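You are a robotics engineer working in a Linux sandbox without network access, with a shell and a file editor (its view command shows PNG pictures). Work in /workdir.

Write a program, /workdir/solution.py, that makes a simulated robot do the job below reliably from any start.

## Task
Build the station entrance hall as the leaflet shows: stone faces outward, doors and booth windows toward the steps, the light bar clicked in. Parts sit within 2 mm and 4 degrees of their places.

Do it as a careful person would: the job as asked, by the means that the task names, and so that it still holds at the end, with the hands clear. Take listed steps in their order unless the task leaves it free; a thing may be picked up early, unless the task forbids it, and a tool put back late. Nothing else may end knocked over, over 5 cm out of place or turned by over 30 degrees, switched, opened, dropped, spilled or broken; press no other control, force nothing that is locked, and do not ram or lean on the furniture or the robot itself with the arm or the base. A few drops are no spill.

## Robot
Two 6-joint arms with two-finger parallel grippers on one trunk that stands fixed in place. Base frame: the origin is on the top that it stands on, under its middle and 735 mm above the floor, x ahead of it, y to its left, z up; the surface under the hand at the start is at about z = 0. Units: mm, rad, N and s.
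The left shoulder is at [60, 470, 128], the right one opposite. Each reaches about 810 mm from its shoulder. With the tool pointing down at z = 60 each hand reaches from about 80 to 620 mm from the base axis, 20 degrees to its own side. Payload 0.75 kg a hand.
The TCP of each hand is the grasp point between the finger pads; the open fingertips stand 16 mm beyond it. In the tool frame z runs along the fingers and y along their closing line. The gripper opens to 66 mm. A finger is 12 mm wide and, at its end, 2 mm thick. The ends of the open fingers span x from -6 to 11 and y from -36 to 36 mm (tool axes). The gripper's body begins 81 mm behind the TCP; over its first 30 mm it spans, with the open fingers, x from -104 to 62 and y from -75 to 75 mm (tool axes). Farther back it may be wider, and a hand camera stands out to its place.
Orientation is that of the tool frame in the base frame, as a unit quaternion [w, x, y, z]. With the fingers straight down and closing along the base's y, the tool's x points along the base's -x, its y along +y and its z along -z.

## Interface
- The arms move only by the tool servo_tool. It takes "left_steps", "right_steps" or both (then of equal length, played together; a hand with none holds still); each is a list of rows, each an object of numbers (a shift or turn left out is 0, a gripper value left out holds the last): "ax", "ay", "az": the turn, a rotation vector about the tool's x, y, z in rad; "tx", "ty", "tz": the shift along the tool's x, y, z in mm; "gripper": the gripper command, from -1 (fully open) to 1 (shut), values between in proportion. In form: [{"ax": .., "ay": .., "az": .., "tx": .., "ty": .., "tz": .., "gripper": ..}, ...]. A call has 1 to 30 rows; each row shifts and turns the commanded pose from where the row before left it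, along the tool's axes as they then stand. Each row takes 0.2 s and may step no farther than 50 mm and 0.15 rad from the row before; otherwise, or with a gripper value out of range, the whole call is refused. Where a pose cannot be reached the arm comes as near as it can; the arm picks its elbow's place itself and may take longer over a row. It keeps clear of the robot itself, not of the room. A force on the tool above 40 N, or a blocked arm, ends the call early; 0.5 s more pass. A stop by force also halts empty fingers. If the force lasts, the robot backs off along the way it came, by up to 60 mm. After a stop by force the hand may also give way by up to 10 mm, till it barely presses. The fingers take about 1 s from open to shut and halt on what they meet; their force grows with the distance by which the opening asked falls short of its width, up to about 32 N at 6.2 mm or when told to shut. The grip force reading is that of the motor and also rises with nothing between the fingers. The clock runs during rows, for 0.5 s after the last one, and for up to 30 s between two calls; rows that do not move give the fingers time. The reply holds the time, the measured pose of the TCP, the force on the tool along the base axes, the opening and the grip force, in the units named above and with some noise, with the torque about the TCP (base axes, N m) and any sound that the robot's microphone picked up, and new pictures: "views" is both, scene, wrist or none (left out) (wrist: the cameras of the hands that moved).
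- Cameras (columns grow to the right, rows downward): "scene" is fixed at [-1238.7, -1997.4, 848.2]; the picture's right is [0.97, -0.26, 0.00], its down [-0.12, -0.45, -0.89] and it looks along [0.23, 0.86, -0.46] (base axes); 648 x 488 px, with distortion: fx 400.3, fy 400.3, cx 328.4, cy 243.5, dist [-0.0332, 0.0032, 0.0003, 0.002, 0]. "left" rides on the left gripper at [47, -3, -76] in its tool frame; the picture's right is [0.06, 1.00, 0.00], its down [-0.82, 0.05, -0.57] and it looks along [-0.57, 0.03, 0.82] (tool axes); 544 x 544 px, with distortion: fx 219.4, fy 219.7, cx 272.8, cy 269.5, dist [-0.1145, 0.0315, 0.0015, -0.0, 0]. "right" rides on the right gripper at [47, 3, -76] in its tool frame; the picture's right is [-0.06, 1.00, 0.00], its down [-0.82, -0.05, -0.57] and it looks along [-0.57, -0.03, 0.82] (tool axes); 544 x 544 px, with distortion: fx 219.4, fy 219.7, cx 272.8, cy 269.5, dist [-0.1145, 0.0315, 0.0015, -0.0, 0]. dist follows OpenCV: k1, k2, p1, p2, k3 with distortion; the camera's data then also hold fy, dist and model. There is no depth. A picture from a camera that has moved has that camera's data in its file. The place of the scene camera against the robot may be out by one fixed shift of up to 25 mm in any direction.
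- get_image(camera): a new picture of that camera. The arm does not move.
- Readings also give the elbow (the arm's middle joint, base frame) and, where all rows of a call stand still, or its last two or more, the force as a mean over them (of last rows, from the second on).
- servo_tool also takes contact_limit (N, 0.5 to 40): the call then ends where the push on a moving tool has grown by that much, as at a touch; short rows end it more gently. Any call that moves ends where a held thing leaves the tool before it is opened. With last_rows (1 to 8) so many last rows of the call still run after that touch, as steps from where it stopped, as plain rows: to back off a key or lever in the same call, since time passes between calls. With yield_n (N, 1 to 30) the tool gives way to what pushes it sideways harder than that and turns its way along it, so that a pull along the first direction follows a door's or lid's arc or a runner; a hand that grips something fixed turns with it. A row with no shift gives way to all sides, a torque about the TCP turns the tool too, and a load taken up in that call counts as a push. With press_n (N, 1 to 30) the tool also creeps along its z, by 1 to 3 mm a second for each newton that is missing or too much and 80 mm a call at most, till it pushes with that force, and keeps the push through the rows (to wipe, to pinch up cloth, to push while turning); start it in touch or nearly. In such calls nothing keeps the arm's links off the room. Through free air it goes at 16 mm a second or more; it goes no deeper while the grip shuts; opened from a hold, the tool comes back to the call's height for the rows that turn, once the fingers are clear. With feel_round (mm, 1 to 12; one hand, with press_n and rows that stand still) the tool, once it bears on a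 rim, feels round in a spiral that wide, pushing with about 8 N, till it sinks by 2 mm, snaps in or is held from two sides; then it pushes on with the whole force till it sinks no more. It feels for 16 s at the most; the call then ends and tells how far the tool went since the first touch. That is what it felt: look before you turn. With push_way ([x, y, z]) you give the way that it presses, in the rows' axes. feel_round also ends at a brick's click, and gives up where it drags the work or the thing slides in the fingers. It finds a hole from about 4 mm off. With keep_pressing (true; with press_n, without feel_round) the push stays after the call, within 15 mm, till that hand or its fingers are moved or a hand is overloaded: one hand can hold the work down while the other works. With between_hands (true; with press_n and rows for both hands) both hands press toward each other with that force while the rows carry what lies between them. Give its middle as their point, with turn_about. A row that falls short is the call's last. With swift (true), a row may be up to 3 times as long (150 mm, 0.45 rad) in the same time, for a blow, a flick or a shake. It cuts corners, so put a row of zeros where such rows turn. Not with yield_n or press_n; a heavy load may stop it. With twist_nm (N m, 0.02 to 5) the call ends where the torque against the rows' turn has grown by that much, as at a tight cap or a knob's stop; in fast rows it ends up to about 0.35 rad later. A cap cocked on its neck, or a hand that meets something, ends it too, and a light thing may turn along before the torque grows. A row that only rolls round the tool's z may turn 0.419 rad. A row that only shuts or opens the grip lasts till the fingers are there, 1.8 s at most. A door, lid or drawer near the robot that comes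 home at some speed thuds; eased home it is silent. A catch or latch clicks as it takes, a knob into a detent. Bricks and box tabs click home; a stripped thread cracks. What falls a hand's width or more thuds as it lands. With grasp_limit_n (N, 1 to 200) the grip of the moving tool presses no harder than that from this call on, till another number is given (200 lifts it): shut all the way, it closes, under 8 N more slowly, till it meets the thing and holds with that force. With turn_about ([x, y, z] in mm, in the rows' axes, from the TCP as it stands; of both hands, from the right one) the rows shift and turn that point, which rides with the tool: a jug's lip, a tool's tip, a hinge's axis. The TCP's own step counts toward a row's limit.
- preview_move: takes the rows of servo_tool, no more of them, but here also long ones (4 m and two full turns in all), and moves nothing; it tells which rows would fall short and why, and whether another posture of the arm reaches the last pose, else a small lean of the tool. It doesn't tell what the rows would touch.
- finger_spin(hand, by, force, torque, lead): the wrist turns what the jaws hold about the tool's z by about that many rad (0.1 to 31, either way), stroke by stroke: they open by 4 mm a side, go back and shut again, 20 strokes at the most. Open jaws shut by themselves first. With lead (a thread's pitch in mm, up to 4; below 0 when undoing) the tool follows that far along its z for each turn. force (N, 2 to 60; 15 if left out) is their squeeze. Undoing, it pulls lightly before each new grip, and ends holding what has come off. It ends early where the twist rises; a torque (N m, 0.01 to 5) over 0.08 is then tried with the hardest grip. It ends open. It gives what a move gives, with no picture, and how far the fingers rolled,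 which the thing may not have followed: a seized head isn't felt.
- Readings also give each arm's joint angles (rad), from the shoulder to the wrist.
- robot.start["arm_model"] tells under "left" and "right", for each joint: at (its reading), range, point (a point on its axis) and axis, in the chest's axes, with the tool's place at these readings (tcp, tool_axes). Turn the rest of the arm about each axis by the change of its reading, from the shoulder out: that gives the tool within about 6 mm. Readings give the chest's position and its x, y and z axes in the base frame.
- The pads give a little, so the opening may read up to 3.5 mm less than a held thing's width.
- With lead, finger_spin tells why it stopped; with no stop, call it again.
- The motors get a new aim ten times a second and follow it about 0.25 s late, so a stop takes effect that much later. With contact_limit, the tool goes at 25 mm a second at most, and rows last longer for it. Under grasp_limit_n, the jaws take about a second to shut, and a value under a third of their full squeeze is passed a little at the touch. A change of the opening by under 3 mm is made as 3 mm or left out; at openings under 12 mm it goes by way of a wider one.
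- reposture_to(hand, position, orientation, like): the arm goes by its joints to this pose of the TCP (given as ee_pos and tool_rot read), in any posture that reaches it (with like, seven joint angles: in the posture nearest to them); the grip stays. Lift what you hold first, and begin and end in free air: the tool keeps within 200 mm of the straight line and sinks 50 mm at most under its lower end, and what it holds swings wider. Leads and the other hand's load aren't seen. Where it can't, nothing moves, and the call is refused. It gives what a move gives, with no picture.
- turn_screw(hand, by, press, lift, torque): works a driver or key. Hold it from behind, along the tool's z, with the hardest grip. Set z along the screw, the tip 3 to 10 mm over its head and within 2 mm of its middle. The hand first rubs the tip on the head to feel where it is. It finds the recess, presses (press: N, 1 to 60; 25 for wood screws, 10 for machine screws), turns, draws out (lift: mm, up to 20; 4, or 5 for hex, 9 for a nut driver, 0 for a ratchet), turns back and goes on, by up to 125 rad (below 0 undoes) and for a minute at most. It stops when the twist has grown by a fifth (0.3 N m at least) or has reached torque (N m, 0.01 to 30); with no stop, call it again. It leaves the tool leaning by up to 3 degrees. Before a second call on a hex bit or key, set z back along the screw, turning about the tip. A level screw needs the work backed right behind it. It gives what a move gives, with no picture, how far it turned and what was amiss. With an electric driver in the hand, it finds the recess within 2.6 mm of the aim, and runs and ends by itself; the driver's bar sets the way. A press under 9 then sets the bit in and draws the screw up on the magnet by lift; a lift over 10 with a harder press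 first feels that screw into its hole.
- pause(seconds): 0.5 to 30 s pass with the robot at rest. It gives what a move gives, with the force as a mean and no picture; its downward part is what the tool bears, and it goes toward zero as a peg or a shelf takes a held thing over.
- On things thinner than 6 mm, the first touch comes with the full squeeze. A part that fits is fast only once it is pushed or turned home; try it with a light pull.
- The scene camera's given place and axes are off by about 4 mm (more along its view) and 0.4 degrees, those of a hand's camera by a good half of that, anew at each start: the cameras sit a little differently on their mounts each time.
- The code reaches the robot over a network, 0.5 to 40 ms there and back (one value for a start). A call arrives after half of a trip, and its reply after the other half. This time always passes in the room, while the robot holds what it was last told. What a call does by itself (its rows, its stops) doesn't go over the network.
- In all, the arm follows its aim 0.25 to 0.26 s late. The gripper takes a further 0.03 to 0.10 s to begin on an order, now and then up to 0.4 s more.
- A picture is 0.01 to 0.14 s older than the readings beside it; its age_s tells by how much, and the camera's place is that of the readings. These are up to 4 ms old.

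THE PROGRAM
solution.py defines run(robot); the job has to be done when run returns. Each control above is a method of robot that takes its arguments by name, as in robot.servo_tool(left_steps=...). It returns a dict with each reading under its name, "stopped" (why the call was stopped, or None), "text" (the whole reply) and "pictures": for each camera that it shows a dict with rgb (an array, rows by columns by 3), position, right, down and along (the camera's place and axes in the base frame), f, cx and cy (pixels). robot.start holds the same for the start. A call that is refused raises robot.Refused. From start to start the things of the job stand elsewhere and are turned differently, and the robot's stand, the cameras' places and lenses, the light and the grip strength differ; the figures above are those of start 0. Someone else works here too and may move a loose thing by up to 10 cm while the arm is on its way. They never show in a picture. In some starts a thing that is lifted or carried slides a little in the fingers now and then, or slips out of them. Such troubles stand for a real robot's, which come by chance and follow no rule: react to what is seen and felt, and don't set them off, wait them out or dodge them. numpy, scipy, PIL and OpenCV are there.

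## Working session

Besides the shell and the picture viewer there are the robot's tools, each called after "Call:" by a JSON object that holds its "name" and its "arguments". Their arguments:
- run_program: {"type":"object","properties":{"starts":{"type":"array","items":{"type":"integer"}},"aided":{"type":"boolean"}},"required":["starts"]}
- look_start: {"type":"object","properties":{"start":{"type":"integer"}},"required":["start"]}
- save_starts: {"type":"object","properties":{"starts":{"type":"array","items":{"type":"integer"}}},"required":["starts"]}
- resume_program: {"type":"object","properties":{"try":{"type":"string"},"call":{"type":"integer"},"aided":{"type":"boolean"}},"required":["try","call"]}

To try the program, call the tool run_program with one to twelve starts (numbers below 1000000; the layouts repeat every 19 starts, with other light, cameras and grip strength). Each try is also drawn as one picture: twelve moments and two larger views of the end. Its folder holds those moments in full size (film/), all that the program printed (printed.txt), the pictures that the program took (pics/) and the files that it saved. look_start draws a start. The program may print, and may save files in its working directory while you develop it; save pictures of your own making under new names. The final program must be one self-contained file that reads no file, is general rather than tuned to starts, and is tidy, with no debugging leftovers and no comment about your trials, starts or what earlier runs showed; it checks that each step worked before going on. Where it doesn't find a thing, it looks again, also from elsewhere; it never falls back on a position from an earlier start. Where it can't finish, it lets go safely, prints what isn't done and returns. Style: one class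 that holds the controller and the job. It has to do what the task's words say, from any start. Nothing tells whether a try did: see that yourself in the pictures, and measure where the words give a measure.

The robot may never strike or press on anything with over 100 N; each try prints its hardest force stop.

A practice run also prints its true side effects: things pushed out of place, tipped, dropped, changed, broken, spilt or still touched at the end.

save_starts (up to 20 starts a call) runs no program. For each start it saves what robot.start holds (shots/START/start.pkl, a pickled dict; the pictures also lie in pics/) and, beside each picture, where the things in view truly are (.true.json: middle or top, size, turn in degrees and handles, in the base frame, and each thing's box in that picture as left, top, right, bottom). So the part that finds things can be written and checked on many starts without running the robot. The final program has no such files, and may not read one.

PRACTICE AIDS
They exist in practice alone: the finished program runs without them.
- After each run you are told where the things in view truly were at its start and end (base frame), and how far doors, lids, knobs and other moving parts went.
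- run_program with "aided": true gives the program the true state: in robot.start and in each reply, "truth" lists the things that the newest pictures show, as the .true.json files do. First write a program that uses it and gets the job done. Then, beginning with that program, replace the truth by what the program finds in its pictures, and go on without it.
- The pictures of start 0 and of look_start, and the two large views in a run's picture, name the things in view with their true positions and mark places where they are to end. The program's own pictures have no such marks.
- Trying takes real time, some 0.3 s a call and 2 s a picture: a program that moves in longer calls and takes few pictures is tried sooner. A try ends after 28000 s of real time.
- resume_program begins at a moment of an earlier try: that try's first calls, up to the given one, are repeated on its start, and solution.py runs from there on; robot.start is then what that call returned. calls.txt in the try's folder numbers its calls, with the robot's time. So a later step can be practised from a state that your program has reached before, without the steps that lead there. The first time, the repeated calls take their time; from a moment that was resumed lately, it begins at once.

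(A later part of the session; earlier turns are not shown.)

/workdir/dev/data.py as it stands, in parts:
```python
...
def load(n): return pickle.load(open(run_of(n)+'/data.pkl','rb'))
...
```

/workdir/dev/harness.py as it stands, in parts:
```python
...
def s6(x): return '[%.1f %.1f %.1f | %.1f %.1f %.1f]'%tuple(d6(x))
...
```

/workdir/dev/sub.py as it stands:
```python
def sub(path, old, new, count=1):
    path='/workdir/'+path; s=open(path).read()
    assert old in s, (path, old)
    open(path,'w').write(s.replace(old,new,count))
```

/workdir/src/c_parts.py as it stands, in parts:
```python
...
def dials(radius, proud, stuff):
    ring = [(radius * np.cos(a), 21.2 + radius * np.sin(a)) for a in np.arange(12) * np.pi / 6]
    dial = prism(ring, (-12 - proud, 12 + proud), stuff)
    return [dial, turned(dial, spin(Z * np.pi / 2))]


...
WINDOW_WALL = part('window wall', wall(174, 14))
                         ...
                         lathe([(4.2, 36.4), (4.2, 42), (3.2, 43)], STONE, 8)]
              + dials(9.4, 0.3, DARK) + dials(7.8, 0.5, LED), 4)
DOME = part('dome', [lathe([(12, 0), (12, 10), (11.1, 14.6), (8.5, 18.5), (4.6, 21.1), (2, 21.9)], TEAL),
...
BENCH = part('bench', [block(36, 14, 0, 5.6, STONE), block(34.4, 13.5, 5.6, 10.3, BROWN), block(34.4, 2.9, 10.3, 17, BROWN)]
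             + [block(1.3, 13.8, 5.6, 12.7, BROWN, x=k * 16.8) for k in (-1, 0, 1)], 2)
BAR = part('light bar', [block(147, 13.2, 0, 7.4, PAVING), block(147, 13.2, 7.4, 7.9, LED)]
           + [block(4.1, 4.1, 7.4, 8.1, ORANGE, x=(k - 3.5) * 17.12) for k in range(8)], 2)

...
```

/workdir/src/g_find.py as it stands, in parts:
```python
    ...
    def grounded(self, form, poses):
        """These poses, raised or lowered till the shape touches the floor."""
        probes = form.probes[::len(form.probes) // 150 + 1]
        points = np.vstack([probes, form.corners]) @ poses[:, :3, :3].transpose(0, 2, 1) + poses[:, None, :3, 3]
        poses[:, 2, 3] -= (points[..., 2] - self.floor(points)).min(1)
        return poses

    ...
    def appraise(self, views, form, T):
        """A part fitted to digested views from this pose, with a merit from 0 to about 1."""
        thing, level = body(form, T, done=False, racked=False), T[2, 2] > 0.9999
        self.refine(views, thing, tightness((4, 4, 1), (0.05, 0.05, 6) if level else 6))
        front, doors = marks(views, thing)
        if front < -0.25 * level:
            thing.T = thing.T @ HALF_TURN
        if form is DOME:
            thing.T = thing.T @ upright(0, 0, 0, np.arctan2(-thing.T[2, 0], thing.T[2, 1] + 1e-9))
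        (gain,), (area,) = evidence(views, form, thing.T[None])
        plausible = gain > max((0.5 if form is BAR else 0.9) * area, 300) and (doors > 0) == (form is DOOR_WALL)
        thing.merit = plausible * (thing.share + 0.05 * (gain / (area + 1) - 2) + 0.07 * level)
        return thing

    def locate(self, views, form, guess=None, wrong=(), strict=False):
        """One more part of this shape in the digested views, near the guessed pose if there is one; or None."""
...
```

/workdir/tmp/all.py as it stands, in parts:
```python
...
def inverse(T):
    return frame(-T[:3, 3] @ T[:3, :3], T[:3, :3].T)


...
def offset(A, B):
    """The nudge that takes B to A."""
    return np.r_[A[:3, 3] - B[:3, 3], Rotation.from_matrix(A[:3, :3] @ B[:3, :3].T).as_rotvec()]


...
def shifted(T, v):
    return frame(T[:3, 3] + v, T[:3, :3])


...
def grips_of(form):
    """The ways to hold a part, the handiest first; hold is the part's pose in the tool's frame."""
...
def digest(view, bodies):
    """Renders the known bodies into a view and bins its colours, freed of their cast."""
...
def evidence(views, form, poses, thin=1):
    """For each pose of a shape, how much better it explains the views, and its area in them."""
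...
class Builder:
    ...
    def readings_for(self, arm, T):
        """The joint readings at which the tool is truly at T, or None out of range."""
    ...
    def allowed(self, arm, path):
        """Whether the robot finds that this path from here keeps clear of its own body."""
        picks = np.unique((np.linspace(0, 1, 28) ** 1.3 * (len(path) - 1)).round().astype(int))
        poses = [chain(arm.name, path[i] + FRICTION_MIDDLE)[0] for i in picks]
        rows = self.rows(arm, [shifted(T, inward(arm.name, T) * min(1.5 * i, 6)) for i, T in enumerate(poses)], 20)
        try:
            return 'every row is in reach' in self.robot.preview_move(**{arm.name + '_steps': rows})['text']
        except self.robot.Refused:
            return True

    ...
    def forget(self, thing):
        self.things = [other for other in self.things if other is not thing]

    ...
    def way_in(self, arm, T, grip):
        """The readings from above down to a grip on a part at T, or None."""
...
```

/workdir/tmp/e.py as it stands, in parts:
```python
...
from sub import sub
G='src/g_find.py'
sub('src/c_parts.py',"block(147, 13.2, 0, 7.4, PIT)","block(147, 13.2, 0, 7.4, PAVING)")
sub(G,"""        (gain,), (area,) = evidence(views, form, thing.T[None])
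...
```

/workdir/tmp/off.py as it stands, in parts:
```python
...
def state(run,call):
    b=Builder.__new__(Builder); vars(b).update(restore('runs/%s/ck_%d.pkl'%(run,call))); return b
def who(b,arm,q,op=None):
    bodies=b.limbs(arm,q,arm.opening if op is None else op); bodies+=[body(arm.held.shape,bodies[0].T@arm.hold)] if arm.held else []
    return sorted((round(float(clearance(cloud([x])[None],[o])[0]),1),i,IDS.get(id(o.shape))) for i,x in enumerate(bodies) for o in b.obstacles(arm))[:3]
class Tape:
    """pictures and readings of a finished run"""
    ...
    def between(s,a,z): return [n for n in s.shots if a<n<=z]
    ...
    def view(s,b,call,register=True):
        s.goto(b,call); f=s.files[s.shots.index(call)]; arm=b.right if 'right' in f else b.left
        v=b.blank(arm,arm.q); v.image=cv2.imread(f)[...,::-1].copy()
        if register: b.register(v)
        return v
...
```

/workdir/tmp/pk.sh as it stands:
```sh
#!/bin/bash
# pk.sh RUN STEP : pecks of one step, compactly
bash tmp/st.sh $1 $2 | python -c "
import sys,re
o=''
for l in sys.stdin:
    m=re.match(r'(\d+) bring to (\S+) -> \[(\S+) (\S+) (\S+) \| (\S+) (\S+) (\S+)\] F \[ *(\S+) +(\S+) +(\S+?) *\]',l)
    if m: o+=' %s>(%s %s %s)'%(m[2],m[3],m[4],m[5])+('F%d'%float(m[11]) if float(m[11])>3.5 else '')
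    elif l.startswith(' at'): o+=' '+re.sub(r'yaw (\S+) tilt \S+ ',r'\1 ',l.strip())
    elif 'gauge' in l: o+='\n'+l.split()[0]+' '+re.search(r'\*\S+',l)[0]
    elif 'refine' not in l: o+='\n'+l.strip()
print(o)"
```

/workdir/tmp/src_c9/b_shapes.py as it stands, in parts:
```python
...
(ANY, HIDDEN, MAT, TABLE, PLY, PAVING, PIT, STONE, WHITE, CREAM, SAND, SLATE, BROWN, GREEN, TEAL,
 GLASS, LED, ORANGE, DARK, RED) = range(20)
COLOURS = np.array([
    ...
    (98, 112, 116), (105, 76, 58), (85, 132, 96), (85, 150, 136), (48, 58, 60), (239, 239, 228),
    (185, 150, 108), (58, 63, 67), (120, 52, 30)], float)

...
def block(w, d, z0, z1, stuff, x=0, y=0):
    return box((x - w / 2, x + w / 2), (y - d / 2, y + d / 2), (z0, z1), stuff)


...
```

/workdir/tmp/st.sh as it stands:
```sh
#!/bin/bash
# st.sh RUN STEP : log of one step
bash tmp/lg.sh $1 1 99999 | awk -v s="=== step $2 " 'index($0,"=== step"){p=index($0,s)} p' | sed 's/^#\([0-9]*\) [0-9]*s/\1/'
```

View /workdir/tmp/m.png

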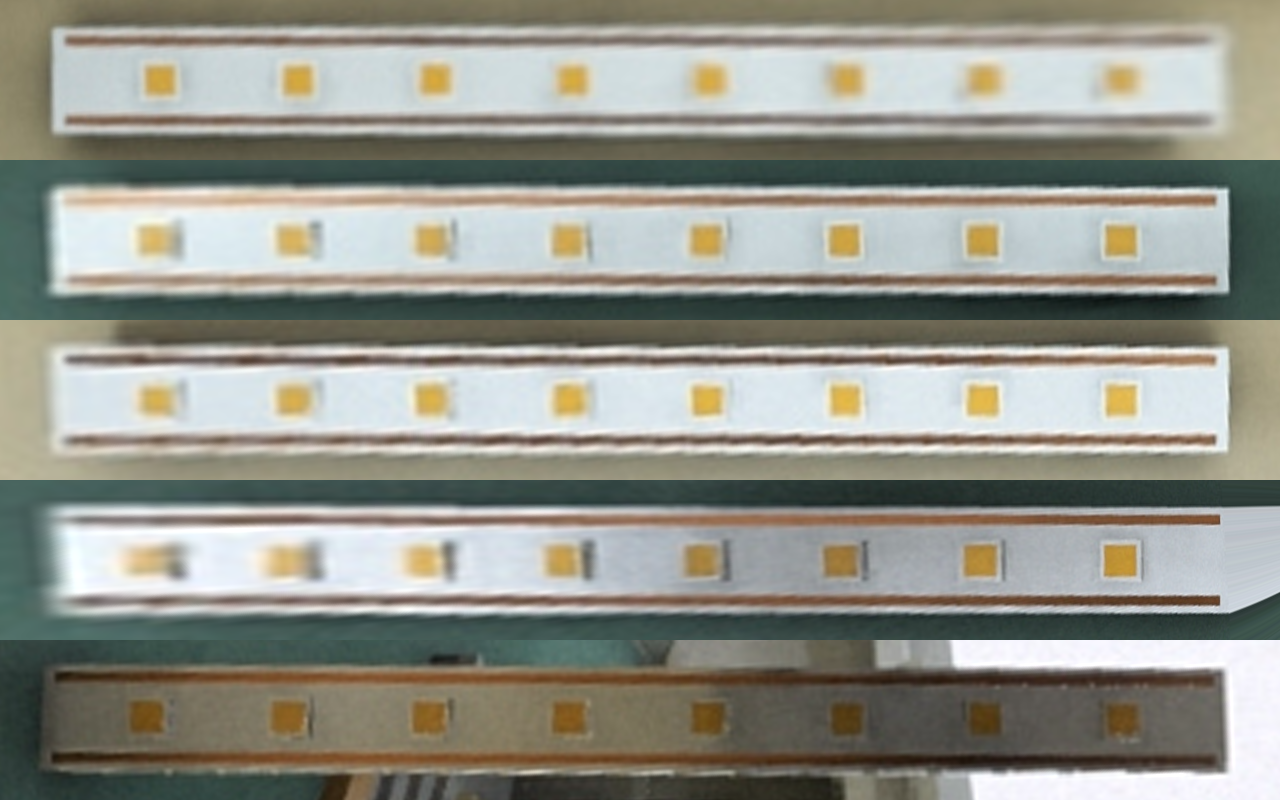

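```bash
cd /workdir && python - <<'E'
import sys; sys.path.insert(0,'dev')
from sub import sub
sub('src/b_shapes.py'," GLASS, LED, ORANGE, DARK, RED) = range(20)"," GLASS, DIAL, ORANGE, DARK, RED, ICE, AMBER) = range(22)")
sub('src/b_shapes.py',"(120, 52, 30)], float)","(120, 52, 30), (215, 230, 233), (222, 182, 76)], float)")
sub('src/c_parts.py',"dials(7.8, 0.5, LED)","dials(7.8, 0.5, DIAL)")
sub('src/c_parts.py',"block(147, 13.2, 7.4, 7.9, LED)","block(147, 13.2, 7.4, 7.9, ICE)")
sub('src/c_parts.py',"block(4.1, 4.1, 7.4, 8.1, ORANGE,","block(4.1, 4.1, 7.4, 8.1, AMBER,")
sub('src/c_parts.py',"block(147, 13.2, 0, 7.4, PAVING)","block(147, 13.2, 0, 7.4, WHITE)")
sub('src/g_find.py',"""        thing.merit = plausible * (thing.share + 0.05 * (gain / (area + 1) - 2) + 0.07 * level)""",
"""        afloat = max(abs(thing.T[2, 3] - self.grounded(form, thing.T[None].copy())[0, 2, 3]) - 3, 0)
        thing.merit = plausible * (thing.share + 0.05 * (gain / (area + 1) - 2) + 0.07 * level - 0.03 * afloat)""")
E
cat > tmp/t2.py <<'E'
from off import *
b=state('031_start16',682); tp=Tape('031_start16'); C=tp.between(682,691); print(C)
t=[t for t in b.things if t.shape is BAR][0]; b.forget(t); V=[tp.view(b,c) for c in C]
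for v in V: digest(v,b.scenery+b.things)
a=b.appraise(V,BAR,t.T); print(t.T[:3,3],s6(offset(a.T,t.T)),a.merit,a.share,evidence(V,BAR,np.array([a.T,t.T])))
f=b.locate(V,BAR); print(f.T[:3,3],f.merit,f.share,evidence(V,BAR,f.T[None]))
print('--- L1')
b=state('031_start1',124); tp=Tape('031_start1'); C=tp.between(124,134); t=[t for t in b.things if t.shape is BENCH and not t.done][0]; b.forget(t); V=[tp.view(b,c) for c in C]
for v in V: digest(v,b.scenery+b.things); print(v.arm.name,v.T[:3,3].round(),v.share,v.count)
t=b.locate(V,BENCH,t.T); b.things.append(t); print(t.T[:3,3],[x.T[:3,3] for x in b.things if x.shape is WINDOW_WALL]); b.left.q=b.readings_for(b.left,HOMES['left']); b.right.q=b.readings_for(b.right,HOMES['right'])
print(np.degrees(b.errors[b.left.slot][:6]))
for g in grips_of(BENCH):
    H=t.T@inverse(g.hold)
    if g.cost<6 or g.opening<35 or g.width>20 or H[1,1]>-.9 or H[2,2]>-.97: continue
    p=b.way_in(b.left,t.T,g)
    if p is None: print('%.1f'%g.cost,H[:3,1].round(2),H[:3,2].round(2),H[2,3].round(),'no ik',[b.readings_for(b.left,shifted(H,Z*h)) for h in (0,40)]); continue
    print('%.1f'%g.cost,H[:3,1].round(2),H[:3,2].round(2),H[2,3].round(),p[0],who(b,b.left,p[-1],g.opening))
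print('--- L3')
L=pickle.load(open('runs/031_start3/calls.pkl','rb'))
for n,k,kw,r in L:
    if 804<n<826 and k=='preview_move': print(n,r['text'][:330].replace('\n',' '))
E
bash tmp/r.sh t2; bash tmp/st.sh 031_start3 17 | grep "take right" | head -15 | cut -c20-200
```

```text
[688, 691]
[ 131.1  -275.02    0.78] [0.8 -0.2 -1.3 | 0.0 0.2 -0.1] 0.0 0.8381786305109936 (array([1601.84, 1590.3 ]), array([6253.49, 6347.65]))
[ 145.94 -282.21   13.99] 0.7028731107859076 0.7550961159532711 (array([4439.79]), array([4645.37]))
--- L1
right [455. -85. 200.] 0.0 0
left [412.  58. 147.] 0.5479831357672945 67.14127518969387
[445.93  50.97   7.72] [array([400.41,  38.96,   9.34])]
[-1.95  0.08  0.98  1.03 -5.72  2.07]
8.0 [ 0.03 -1.    0.  ] [ 0.  0. -1.] 30.0 no ik [array([-0.8 ,  1.03,  0.54, -0.01,  1.67,  2.35]), None]
8.1 [ 0.03 -1.    0.  ] [ 0.17  0.   -0.98] 29.0 [-0.85  0.84  0.8   0.11  1.48  2.29] [(-2.9, 2, 'WINDOW_WALL'), (-2.8, 0, 'WINDOW_WALL'), (-2.3, 0, 'DOOR_WALL')]
8.1 [ 0.03 -1.    0.  ] [-0.17 -0.   -0.98] 30.0 no ik [None, None]
9.5 [ 0.03 -1.    0.  ] [ 0.  0. -1.] 32.0 no ik [array([-0.8 ,  1.03,  0.53, -0.01,  1.68,  2.35]), None]
9.6 [ 0.03 -1.    0.  ] [ 0.17  0.   -0.98] 32.0 [-0.85  0.83  0.8   0.11  1.49  2.29] [(-3.0, 2, 'WINDOW_WALL'), (-2.8, 0, 'WINDOW_WALL'), (-2.3, 0, 'DOOR_WALL')]
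9.6 [ 0.03 -1.    0.  ] [-0.17 -0.   -0.98] 32.0 no ik [None, None]
--- L3
805 every row is in reach
808 right hand would fall short: row 21, 22, 23, 24, 25, 26 (row 21: the arm would meet the robot's body; short by 8.0 mm and 0.122 rad; no clear posture reaches the last pose from here; it does with the tool turned by [-0.227, -0.017, 0.14] rad about the base axes)
809 right hand would fall short: row 22, 23, 24, 25, 26 (row 22: the arm would meet the robot's body; short by 5.0 mm and 0.0 rad; no clear posture reaches the last pose from here; it does with the tool turned by [-0.227, -0.017, 0.14] rad about the base axes)
810 right hand would fall short: row 23, 24, 25, 26 (row 23: the arm would meet the robot's body; short by 29.0 mm and 0.0 rad; no clear posture reaches the last pose from here; it does with the tool turned by [-0.227, -0.017, 0.14] rad about the base axes)
812 right hand would fall short: row 9 (row 9: the arm would meet the robot's body; short by 8.0 mm and 0.017 rad; no clear posture reaches the last pose from here; it does with the tool turned by [-0.489, -0.035, 0.192] rad about the base axes)
813 right hand would fall short: row 7 (row 7: the arm would meet the robot's body; short by 10.0 mm and 0.017 rad; no clear posture reaches the last pose from here; it does with the tool turned by [-0.489, -0.035, 0.192] rad about the base axes)
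814 right hand would fall short: row 9, 10, 11, 13, 14, 15 (row 9: the arm would meet the robot's body; short by 6.0 mm and 0.0 rad; no clear posture reaches the last pose from here; it does with the tool turned by [-0.489, -0.035, 0.192] rad about the base axes)
816 right hand would fall short: row 8, 10, 11, 13, 14, 15 (row 8: the arm would meet the robot's body; short by 9.0 mm and 0.017 rad; no clear posture reaches the last pose from here)
817 right hand would fall short: row 10, 11, 12, 14, 15, 16 (row 10: the arm would meet the robot's body; short by 7.0 mm and 0.0 rad; no clear posture reaches the last pose from here)
818 right hand would fall short: row 10, 11, 13, 14, 15 (row 10: the arm would meet the robot's body; short by 18.0 mm and 0.0 rad; no clear posture reaches the last pose from here)
820 right hand would fall short: row 21, 22, 23, 24, 25 (row 21: the arm would meet the robot's body; short by 4.0 mm and 0.052 rad; no clear posture reaches the last pose from here; it does with the tool turned by [-0.489, -0.035, 0.192] rad about the base axes)
821 right hand would fall short: row 21, 22, 23, 24, 25, 26 (row 21: the arm would meet the robot's body; short by 9.0 mm and 0.122 rad; no clear posture reaches the last pose from here; it does with the tool turned by [-0.489, -0.035, 0.192] rad about the base axes)
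822 right hand would fall short: row 22, 23, 24, 25, 26 (row 22: the arm would meet the robot's body; short by 14.0 mm and 0.0 rad; no clear posture reaches the last pose from here; it does with the tool turned by [-0.489, -0.035, 0.192] rad about the base axes)
824 right hand would fall short: row 12, 13, 14, 16, 17, 18 (row 12: the arm would meet the robot's body; short by 10.0 mm and 0.0 rad; no clear posture reaches the last pose from here)
825 right hand would fall short: row 12, 13, 14, 15, 17, 18, 19 (row 12: the arm would meet the robot's body; short by 6.0 mm and 0.0 rad; no clear posture reaches the last pose from here)
 point [0 0 8] axis [1. 0. 0.] cost 3.0 tool z [-0.56 -0.02 -0.83] x [ 0.83 0.03 -0.56]
 point [0 0 8] axis [-1. -0. -0.] cost 3.0 tool z [-0.41 -0.02 -0.91] x [-0.91 -0.03 0.41]
 point [0 0 8] axis [-1. -0. -0.] cost 3.0 tool z [-0.24 -0.01 -0.97] x [-0.97 -0.04 0.24]
 point [0 0 8] axis [1. 0. 0.] cost 3.0 tool z [-0.41 -0.02 -0.91] x [ 0.91 0.03 -0.41]
 point [0 0 8] axis [-1. -0. -0.] cost 3.0 tool z [-0.07 -0. -1. ] x [-1. -0.04 0.07]
 point [0 0 8] axis [1. 0. 0.] cost 3.0 tool z [-0.24 -0.01 -0.97] x [ 0.97 0.04 -0.24]
 point [0 0 8] axis [1. 0. 0.] cost 3.0 tool z [-0.07 -0. -1. ] x [ 1. 0.04 -0.07]
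 point [0 0 8] axis [1. 0. 0.] cost 3.0 tool z [-0.56 -0.02 -0.83] x [ 0.83 0.03 -0.56]
 point [0 0 8] axis [-1. -0. -0.] cost 3.0 tool z [-0.41 -0.02 -0.91] x [-0.91 -0.03 0.41]
 point [0 0 8] axis [1. 0. 0.] cost 4.5 tool z [-0.7 -0.03 -0.72] x [ 0.72 0.03 -0.7 ]
 point [0 0 8] axis [-1. -0. -0.] cost 3.0 tool z [-0.24 -0.01 -0.97] x [-0.97 -0.04 0.24]
 point [0 0 8] axis [1. 0. 0.] cost 3.0 tool z [-0.41 -0.02 -0.91] x [ 0.91 0.03 -0.41]
 point [0 0 8] axis [-1. -0. -0.] cost 3.0 tool z [-0.07 -0. -1. ] x [-1. -0.04 0.07]
 point [0 0 8] axis [1. 0. 0.] cost 3.0 tool z [-0.24 -0.01 -0.97] x [ 0.97 0.04 -0.24]
 point [0 0 8] axis [1. 0. 0.] cost 3.0 tool z [-0.07 -0. -1. ] x [ 1. 0.04 -0.07]
```

```bash
cd /workdir && bash tmp/pk.sh 031_start17 12 | cut -c1-330; bash tmp/pk.sh 031_start8 11 | cut -c1-330
```

```text
688 === step 12 column
692 take right column point [ 0 0 86] axis [0. 1. 0.] cost 0.8 tool z [ 0. 0.5 -0.87] x [0. 0.87 0.5 ]
703 taken opening 10.1 [6.3 0.0 -4.7 | -0.0 1.0 0.0]
707 watch from [-135. 325. 254.] 2
709 *0.72/4.0(2.7) at (303.6 -120.2 97.0) 89.8 truth [ 304. -120. 98.] 90 1 goal [-0.6 -1.2 28.0 | -0.8 0.5 -0.2] 11.0>(0.4 0.4 10.8) 9.0>(0.1 0.9 10.8)
713 *0.75/3.9(1.3) at (304.1 -119.6 79.5) 90.2 truth [ 304. -119. 80.] 90 1 goal [0.3 -0.3 10.5 | -0.4 0.1 0.2] 3.5>(-0.2 0.5 4.0) 1.8>(-0.1 0.7 3.9)F8 8.0>(0.6 -1.6 8.1) 3.5>(-0.1 1.4 5.0) 8.0>(0.0 -0.3 9.0) 9.0>(0.5 0.4 10.0)
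721 *0.74/3.8(0.5) at (304.1 -120.0 78.8) 89.8 truth [ 304. -119. 80.] 90 1 goal [0.4 -0.3 9.8 | -0.1 -0.0 -0.2] 3.5>(0.9 -0.3 3.5)F8 8.0>(-1.1 -1.4 7.0) 3.5>(0.5 -0.4 3.8) 1.8>(-0.7 -0.5 3.7) 0.4>(-0.4 -0.1 3.5) 8.0>(-1.1 -0.5 7.0) 9.0>(-1.0 0.6 9.6)
730 *0.75/3.8(0.2) at (303.0 -119.2 78.3) 90.2 truth [ 303. -118. 80.] 90 2 goal [-1.0 0.9 9.3 | 0.4 0.3 0.2] 3.5>(0.4 0.4 3.3) 1.8>(0.1 0.1 3.4) 0.4>(0.1 0.1 3.4)F12 8.0>(-0.8 -0.5 5.6) 3.5>(-0.5 1.9 3.4) 1.8>(1.0 0.2 3.4) 0.4>(1.1 0.2 3.4)F12 8.0>(-1.4 -0.1 6.0) 9.0>(-0.9 0.4 8.0)
741 *0.76/3.8(0.3) at (303.0 -119.4 77.2) 90.1 truth [ 303. -118. 78.] 90 2 goal [-0.9 0.4 8.2 | 0.1 0.2 0.1] 3.5>(0.6 -1.1 4.0) 1.8>(0.3 -0.6 3.4) 0.4>(-0.0 -1.9 2.9)F4 8.0>(-1.9 -1.9 4.9) 3.5>(-0.9 -0.4 3.6) 1.8>(-0.8 -0.4 3.5) 0.4>(-1.0 -0.3 3.6)F8 8.0>(-1.7 -0.6 8.3) 9.0>(0.1 0.3 10.5)
752 *0.73/3.8(0.2) at (303.8 -119.6 79.6) 90.0 truth [ 304. -119. 81.] 90 2 goal [0.1 0.3 10.6 | 0.2 -0.1 -0.0] 3.5>(0.7 0.8 3.8) 1.8>(0.6 0.8 3.8)F7 8.0>(1.1 -0.8 7.6) 3.5>(0.3 0.8 3.4) 1.8>(0.5 0.1 3.5)F4 0.4>(0.6 0.0 3.5)F5 8.0>(1.2 -1.3 6.3) 9.0>(-0.4 0.7 9.8)
762 *0.76/3.9(0.3) at (303.6 -119.1 78.8) 90.0 truth [ 303. -118. 80.] 90 2 goal [-0.3 0.7 9.8 | 0.1 0.2 0.0] 3.5>(0.7 0.7 4.7) 8.0>(-2.0 0.0 7.5) 3.5>(0.4 0.9 4.5) 8.0>(-2.2 -0.1 7.6) 9.0>(0.3 0.3 10.8)
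769 *0.74/3.7(0.3) at (304.2 -119.5 79.8) 90.0 truth [ 304. -119. 81.] 90 2 goal [0.3 0.5 10.8 | 0.3 0.2 0.0] 3.5>(0.6 -0.9 3.5) 1.8>(0.1 -0.9 3.7) 0.4>(-0.0 -0.8 3.6)F11 8.0>(-1.2 -1.8 5.3) 3.5>(-1.6 -1.0 4.1)F7 8.0>(-0.2 -1.9 7.2) 9.0>(-0.7 0.4 10.1)
778 *0.75/3.8(0.3) at (303.1 -119.0 79.0) 90.1 truth [ 303. -118. 80.] 90 2 goal [-0.8 1.1 10.0 | 0.4 0.2 0.1] 3.5>(1.7 1.2 4.0) 1.8>(1.6 1.1 3.9)F6 8.0>(-0.8 -0.3 5.1) 3.5>(-0.2 2.2 3.9) 1.8>(0.3 2.3 3.8)F7 8.0>(0.1 0.3 8.7) 9.0>(1.6 0.6 8.6)
787 *0.78/3.7(0.3) at (305.0 -119.4 77.6) 90.2 truth [ 305. -119. 79.] 91 1 goal [1.7 0.4 8.6 | 0.1 -0.4 0.2] 3.5>(-1.0 -1.5 3.9) 1.8>(-0.8 -1.3 3.6)F3 0.4>(-0.8 -1.4 3.6)F3 8.0>(-3.9 -2.2 7.7) 3.5>(-3.2 0.8 3.9)F7 8.0>(-1.2 -1.8 6.2) 9.0>(-0.2 -0.3 10.4)
796 *0.78/3.8(0.2) at (303.7 -120.0 79.3) 90.3 truth [ 303. -119. 81.] 91 1 goal [0.1 -0.4 10.3 | -0.1 -0.1 0.2] 3.5>(0.2 0.2 3.7)F6 8.0>(1.1 -1.8 7.8) 3.5>(1.6 -0.4 4.1) 1.8>(2.1 -1.7 3.8)F7 8.0>(-0.0 -1.6 7.9) 9.0>(0.8 0.6 9.5)
804 *0.77/3.8(0.4) at (304.4 -119.2 78.8) 90.1 truth [ 304. -118. 80.] 90 2 goal [0.8 0.7 9.8 | 0.2 -0.1 0.1] 3.5>(-0.2 2.1 4.0)F8 8.0>(-1.8 -0.2 6.3) 3.5>(-0.9 1.6 3.9) 1.8>(-0.8 1.5 3.9)F6 8.0>(-0.8 -0.3 8.6) 9.0>(0.5 1.1 8.5)
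812 *0.74/3.7(0.3) at (303.9 -118.6 77.2) 89.9 truth [ 304. -118. 79.] 90 2 goal [0.3 1.2 8.2 | 0.1 -0.1 -0.1] 3.5>(-0.1 -1.7 3.0) 1.8>(-0.1 -2.6 2.4) 0.0>(0.5 -2.2 0.9)
817 press False (-0.4 0.6 -2.2)F11 (-0.3 0.6 -2.1)F1
819 *0.77/3.9(1.0) at (303.8 -121.1 68.3) 89.9 truth [ 303. -120. 69.] 90 1 goal [-0.0 -2.3 -0.7 | -1.0 0.1 -0.1]
824 *0.73/3.2(0.7) at (303.4 -119.3 69.4) 90.1 truth [ 303. -120. 69.] 90 0 goal [-0.2 -0.0 0.4 | -0.4 -0.2 0.1]

578 === step 11 column
581 take right column point [ 0 0 86] axis [0. 1. 0.] cost 0.1 tool z [ 0. 0.17 -0.98] x [0.03 0.98 0.17]
592 taken opening 10.6 [0.8 -0.0 1.9 | 0.0 -0.1 0.0]
596 watch from [-78. 179. 150.] 2
598 *0.56/2.2(1.0) at (303.9 -152.6 99.8) -89.9 truth [ 304. -153. 99.] -90 2 goal [-0.2 0.7 30.8 | 1.6 0.4 0.1] 11.0>(1.4 -1.9 12.8) 9.0>(1.4 -0.2 8.4)
602 *0.60/2.4(0.6) at (305.3 -152.0 77.7) -90.1 truth [ 305. -153. 77.] -90 0 goal [1.6 -0.1 8.7 | 0.1 -0.1 -0.1] 3.5>(1.7 0.3 5.2)F9 8.0>(-0.7 -1.4 8.2) 3.5>(-0.7 0.8 4.4)F7 8.0>(-1.9 -1.4 5.4) 9.0>(0.5 -1.5 8.0)
609 *0.55/2.4(0.5) at (304.3 -153.0 77.0) -90.1 truth [ 304. -154. 77.] -90 1 goal [0.5 -1.7 8.0 | -0.6 0.0 -0.1] 3.5>(0.0 1.6 5.3) 8.0>(-1.1 -0.2 8.9) 3.5>(1.1 1.1 4.9)F7 8.0>(-1.2 -2.4 6.4) 9.0>(0.9 0.3 10.0)
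616 *0.60/2.4(0.5) at (304.5 -151.9 79.2) -90.2 truth [ 304. -153. 79.] -91 0 goal [1.0 0.2 10.2 | 0.3 -0.1 -0.2] 3.5>(1.1 1.9 5.3)F9 8.0>(-0.7 0.6 8.4) 3.5>(-0.1 2.6 5.3)F9 8.0>(-1.5 -0.4 7.6) 9.0>(-0.8 -0.0 8.4)
623 *0.56/2.5(0.8) at (302.6 -152.0 77.4) -90.0 truth [ 302. -153. 77.] -90 0 goal [-1.2 -0.3 8.4 | -0.2 0.2 0.0] 3.5>(-0.9 0.7 5.2) 8.0>(-0.9 -2.1 8.7) 3.5>(-1.4 1.4 5.0)F7 8.0>(-1.6 -3.2 7.3) 9.0>(-1.6 -0.5 7.1)
630 *0.57/2.5(0.8) at (302.3 -152.7 75.8) -89.9 truth [ 302. -153. 76.] -90 1 goal [-1.6 -1.4 6.8 | -0.6 0.2 0.1] 3.5>(0.2 3.2 5.3) 8.0>(-1.4 1.4 9.3) 3.5>(2.8 1.7 5.0)F5 8.0>(-1.0 -2.2 5.8) 9.0>(-0.8 0.3 10.1)
637 *0.58/2.6(0.9) at (302.9 -151.3 79.5) -90.2 truth [ 303. -152. 79.] -90 0 goal [-1.0 0.6 10.5 | 0.0 0.3 -0.2] 3.5>(0.8 1.5 5.5) 8.0>(-1.2 -0.9 6.7) 3.5>(-0.6 -0.2 3.0) 1.8>(-1.1 -0.1 2.4) 0.0>(-0.3 0.2 0.3)
644 press False (0.0 -0.1 0.0)F9 (0.1 -0.3 0.1)F-0
646 *0.50/2.3(0.6) at (303.7 -152.1 69.4) -90.3 truth [ 304. -153. 69.] -91 0 goal [0.1 -0.4 0.4 | -0.1 -0.1 -0.3]
651 *0.71/2.9(0.4) at (303.9 -152.1 69.2) -90.0 truth [ 304. -153. 69.] -91 0 goal [0.1 -0.2 0.2 | 0.1 0.1 -0.0]
```

```bash
cd /workdir && wc -l src/*.py
```

```text
  152 src/a_geometry.py
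  142 src/b_shapes.py
  126 src/c_parts.py
   90 src/c_steps.py
  142 src/d_vision.py
  162 src/d_vision2.py
  209 src/e_control.py
  104 src/f_plan.py
  147 src/g_find.py
  125 src/h_survey.py
  301 src/i_handle.py
   76 src/j_job.py
 1776 total
```

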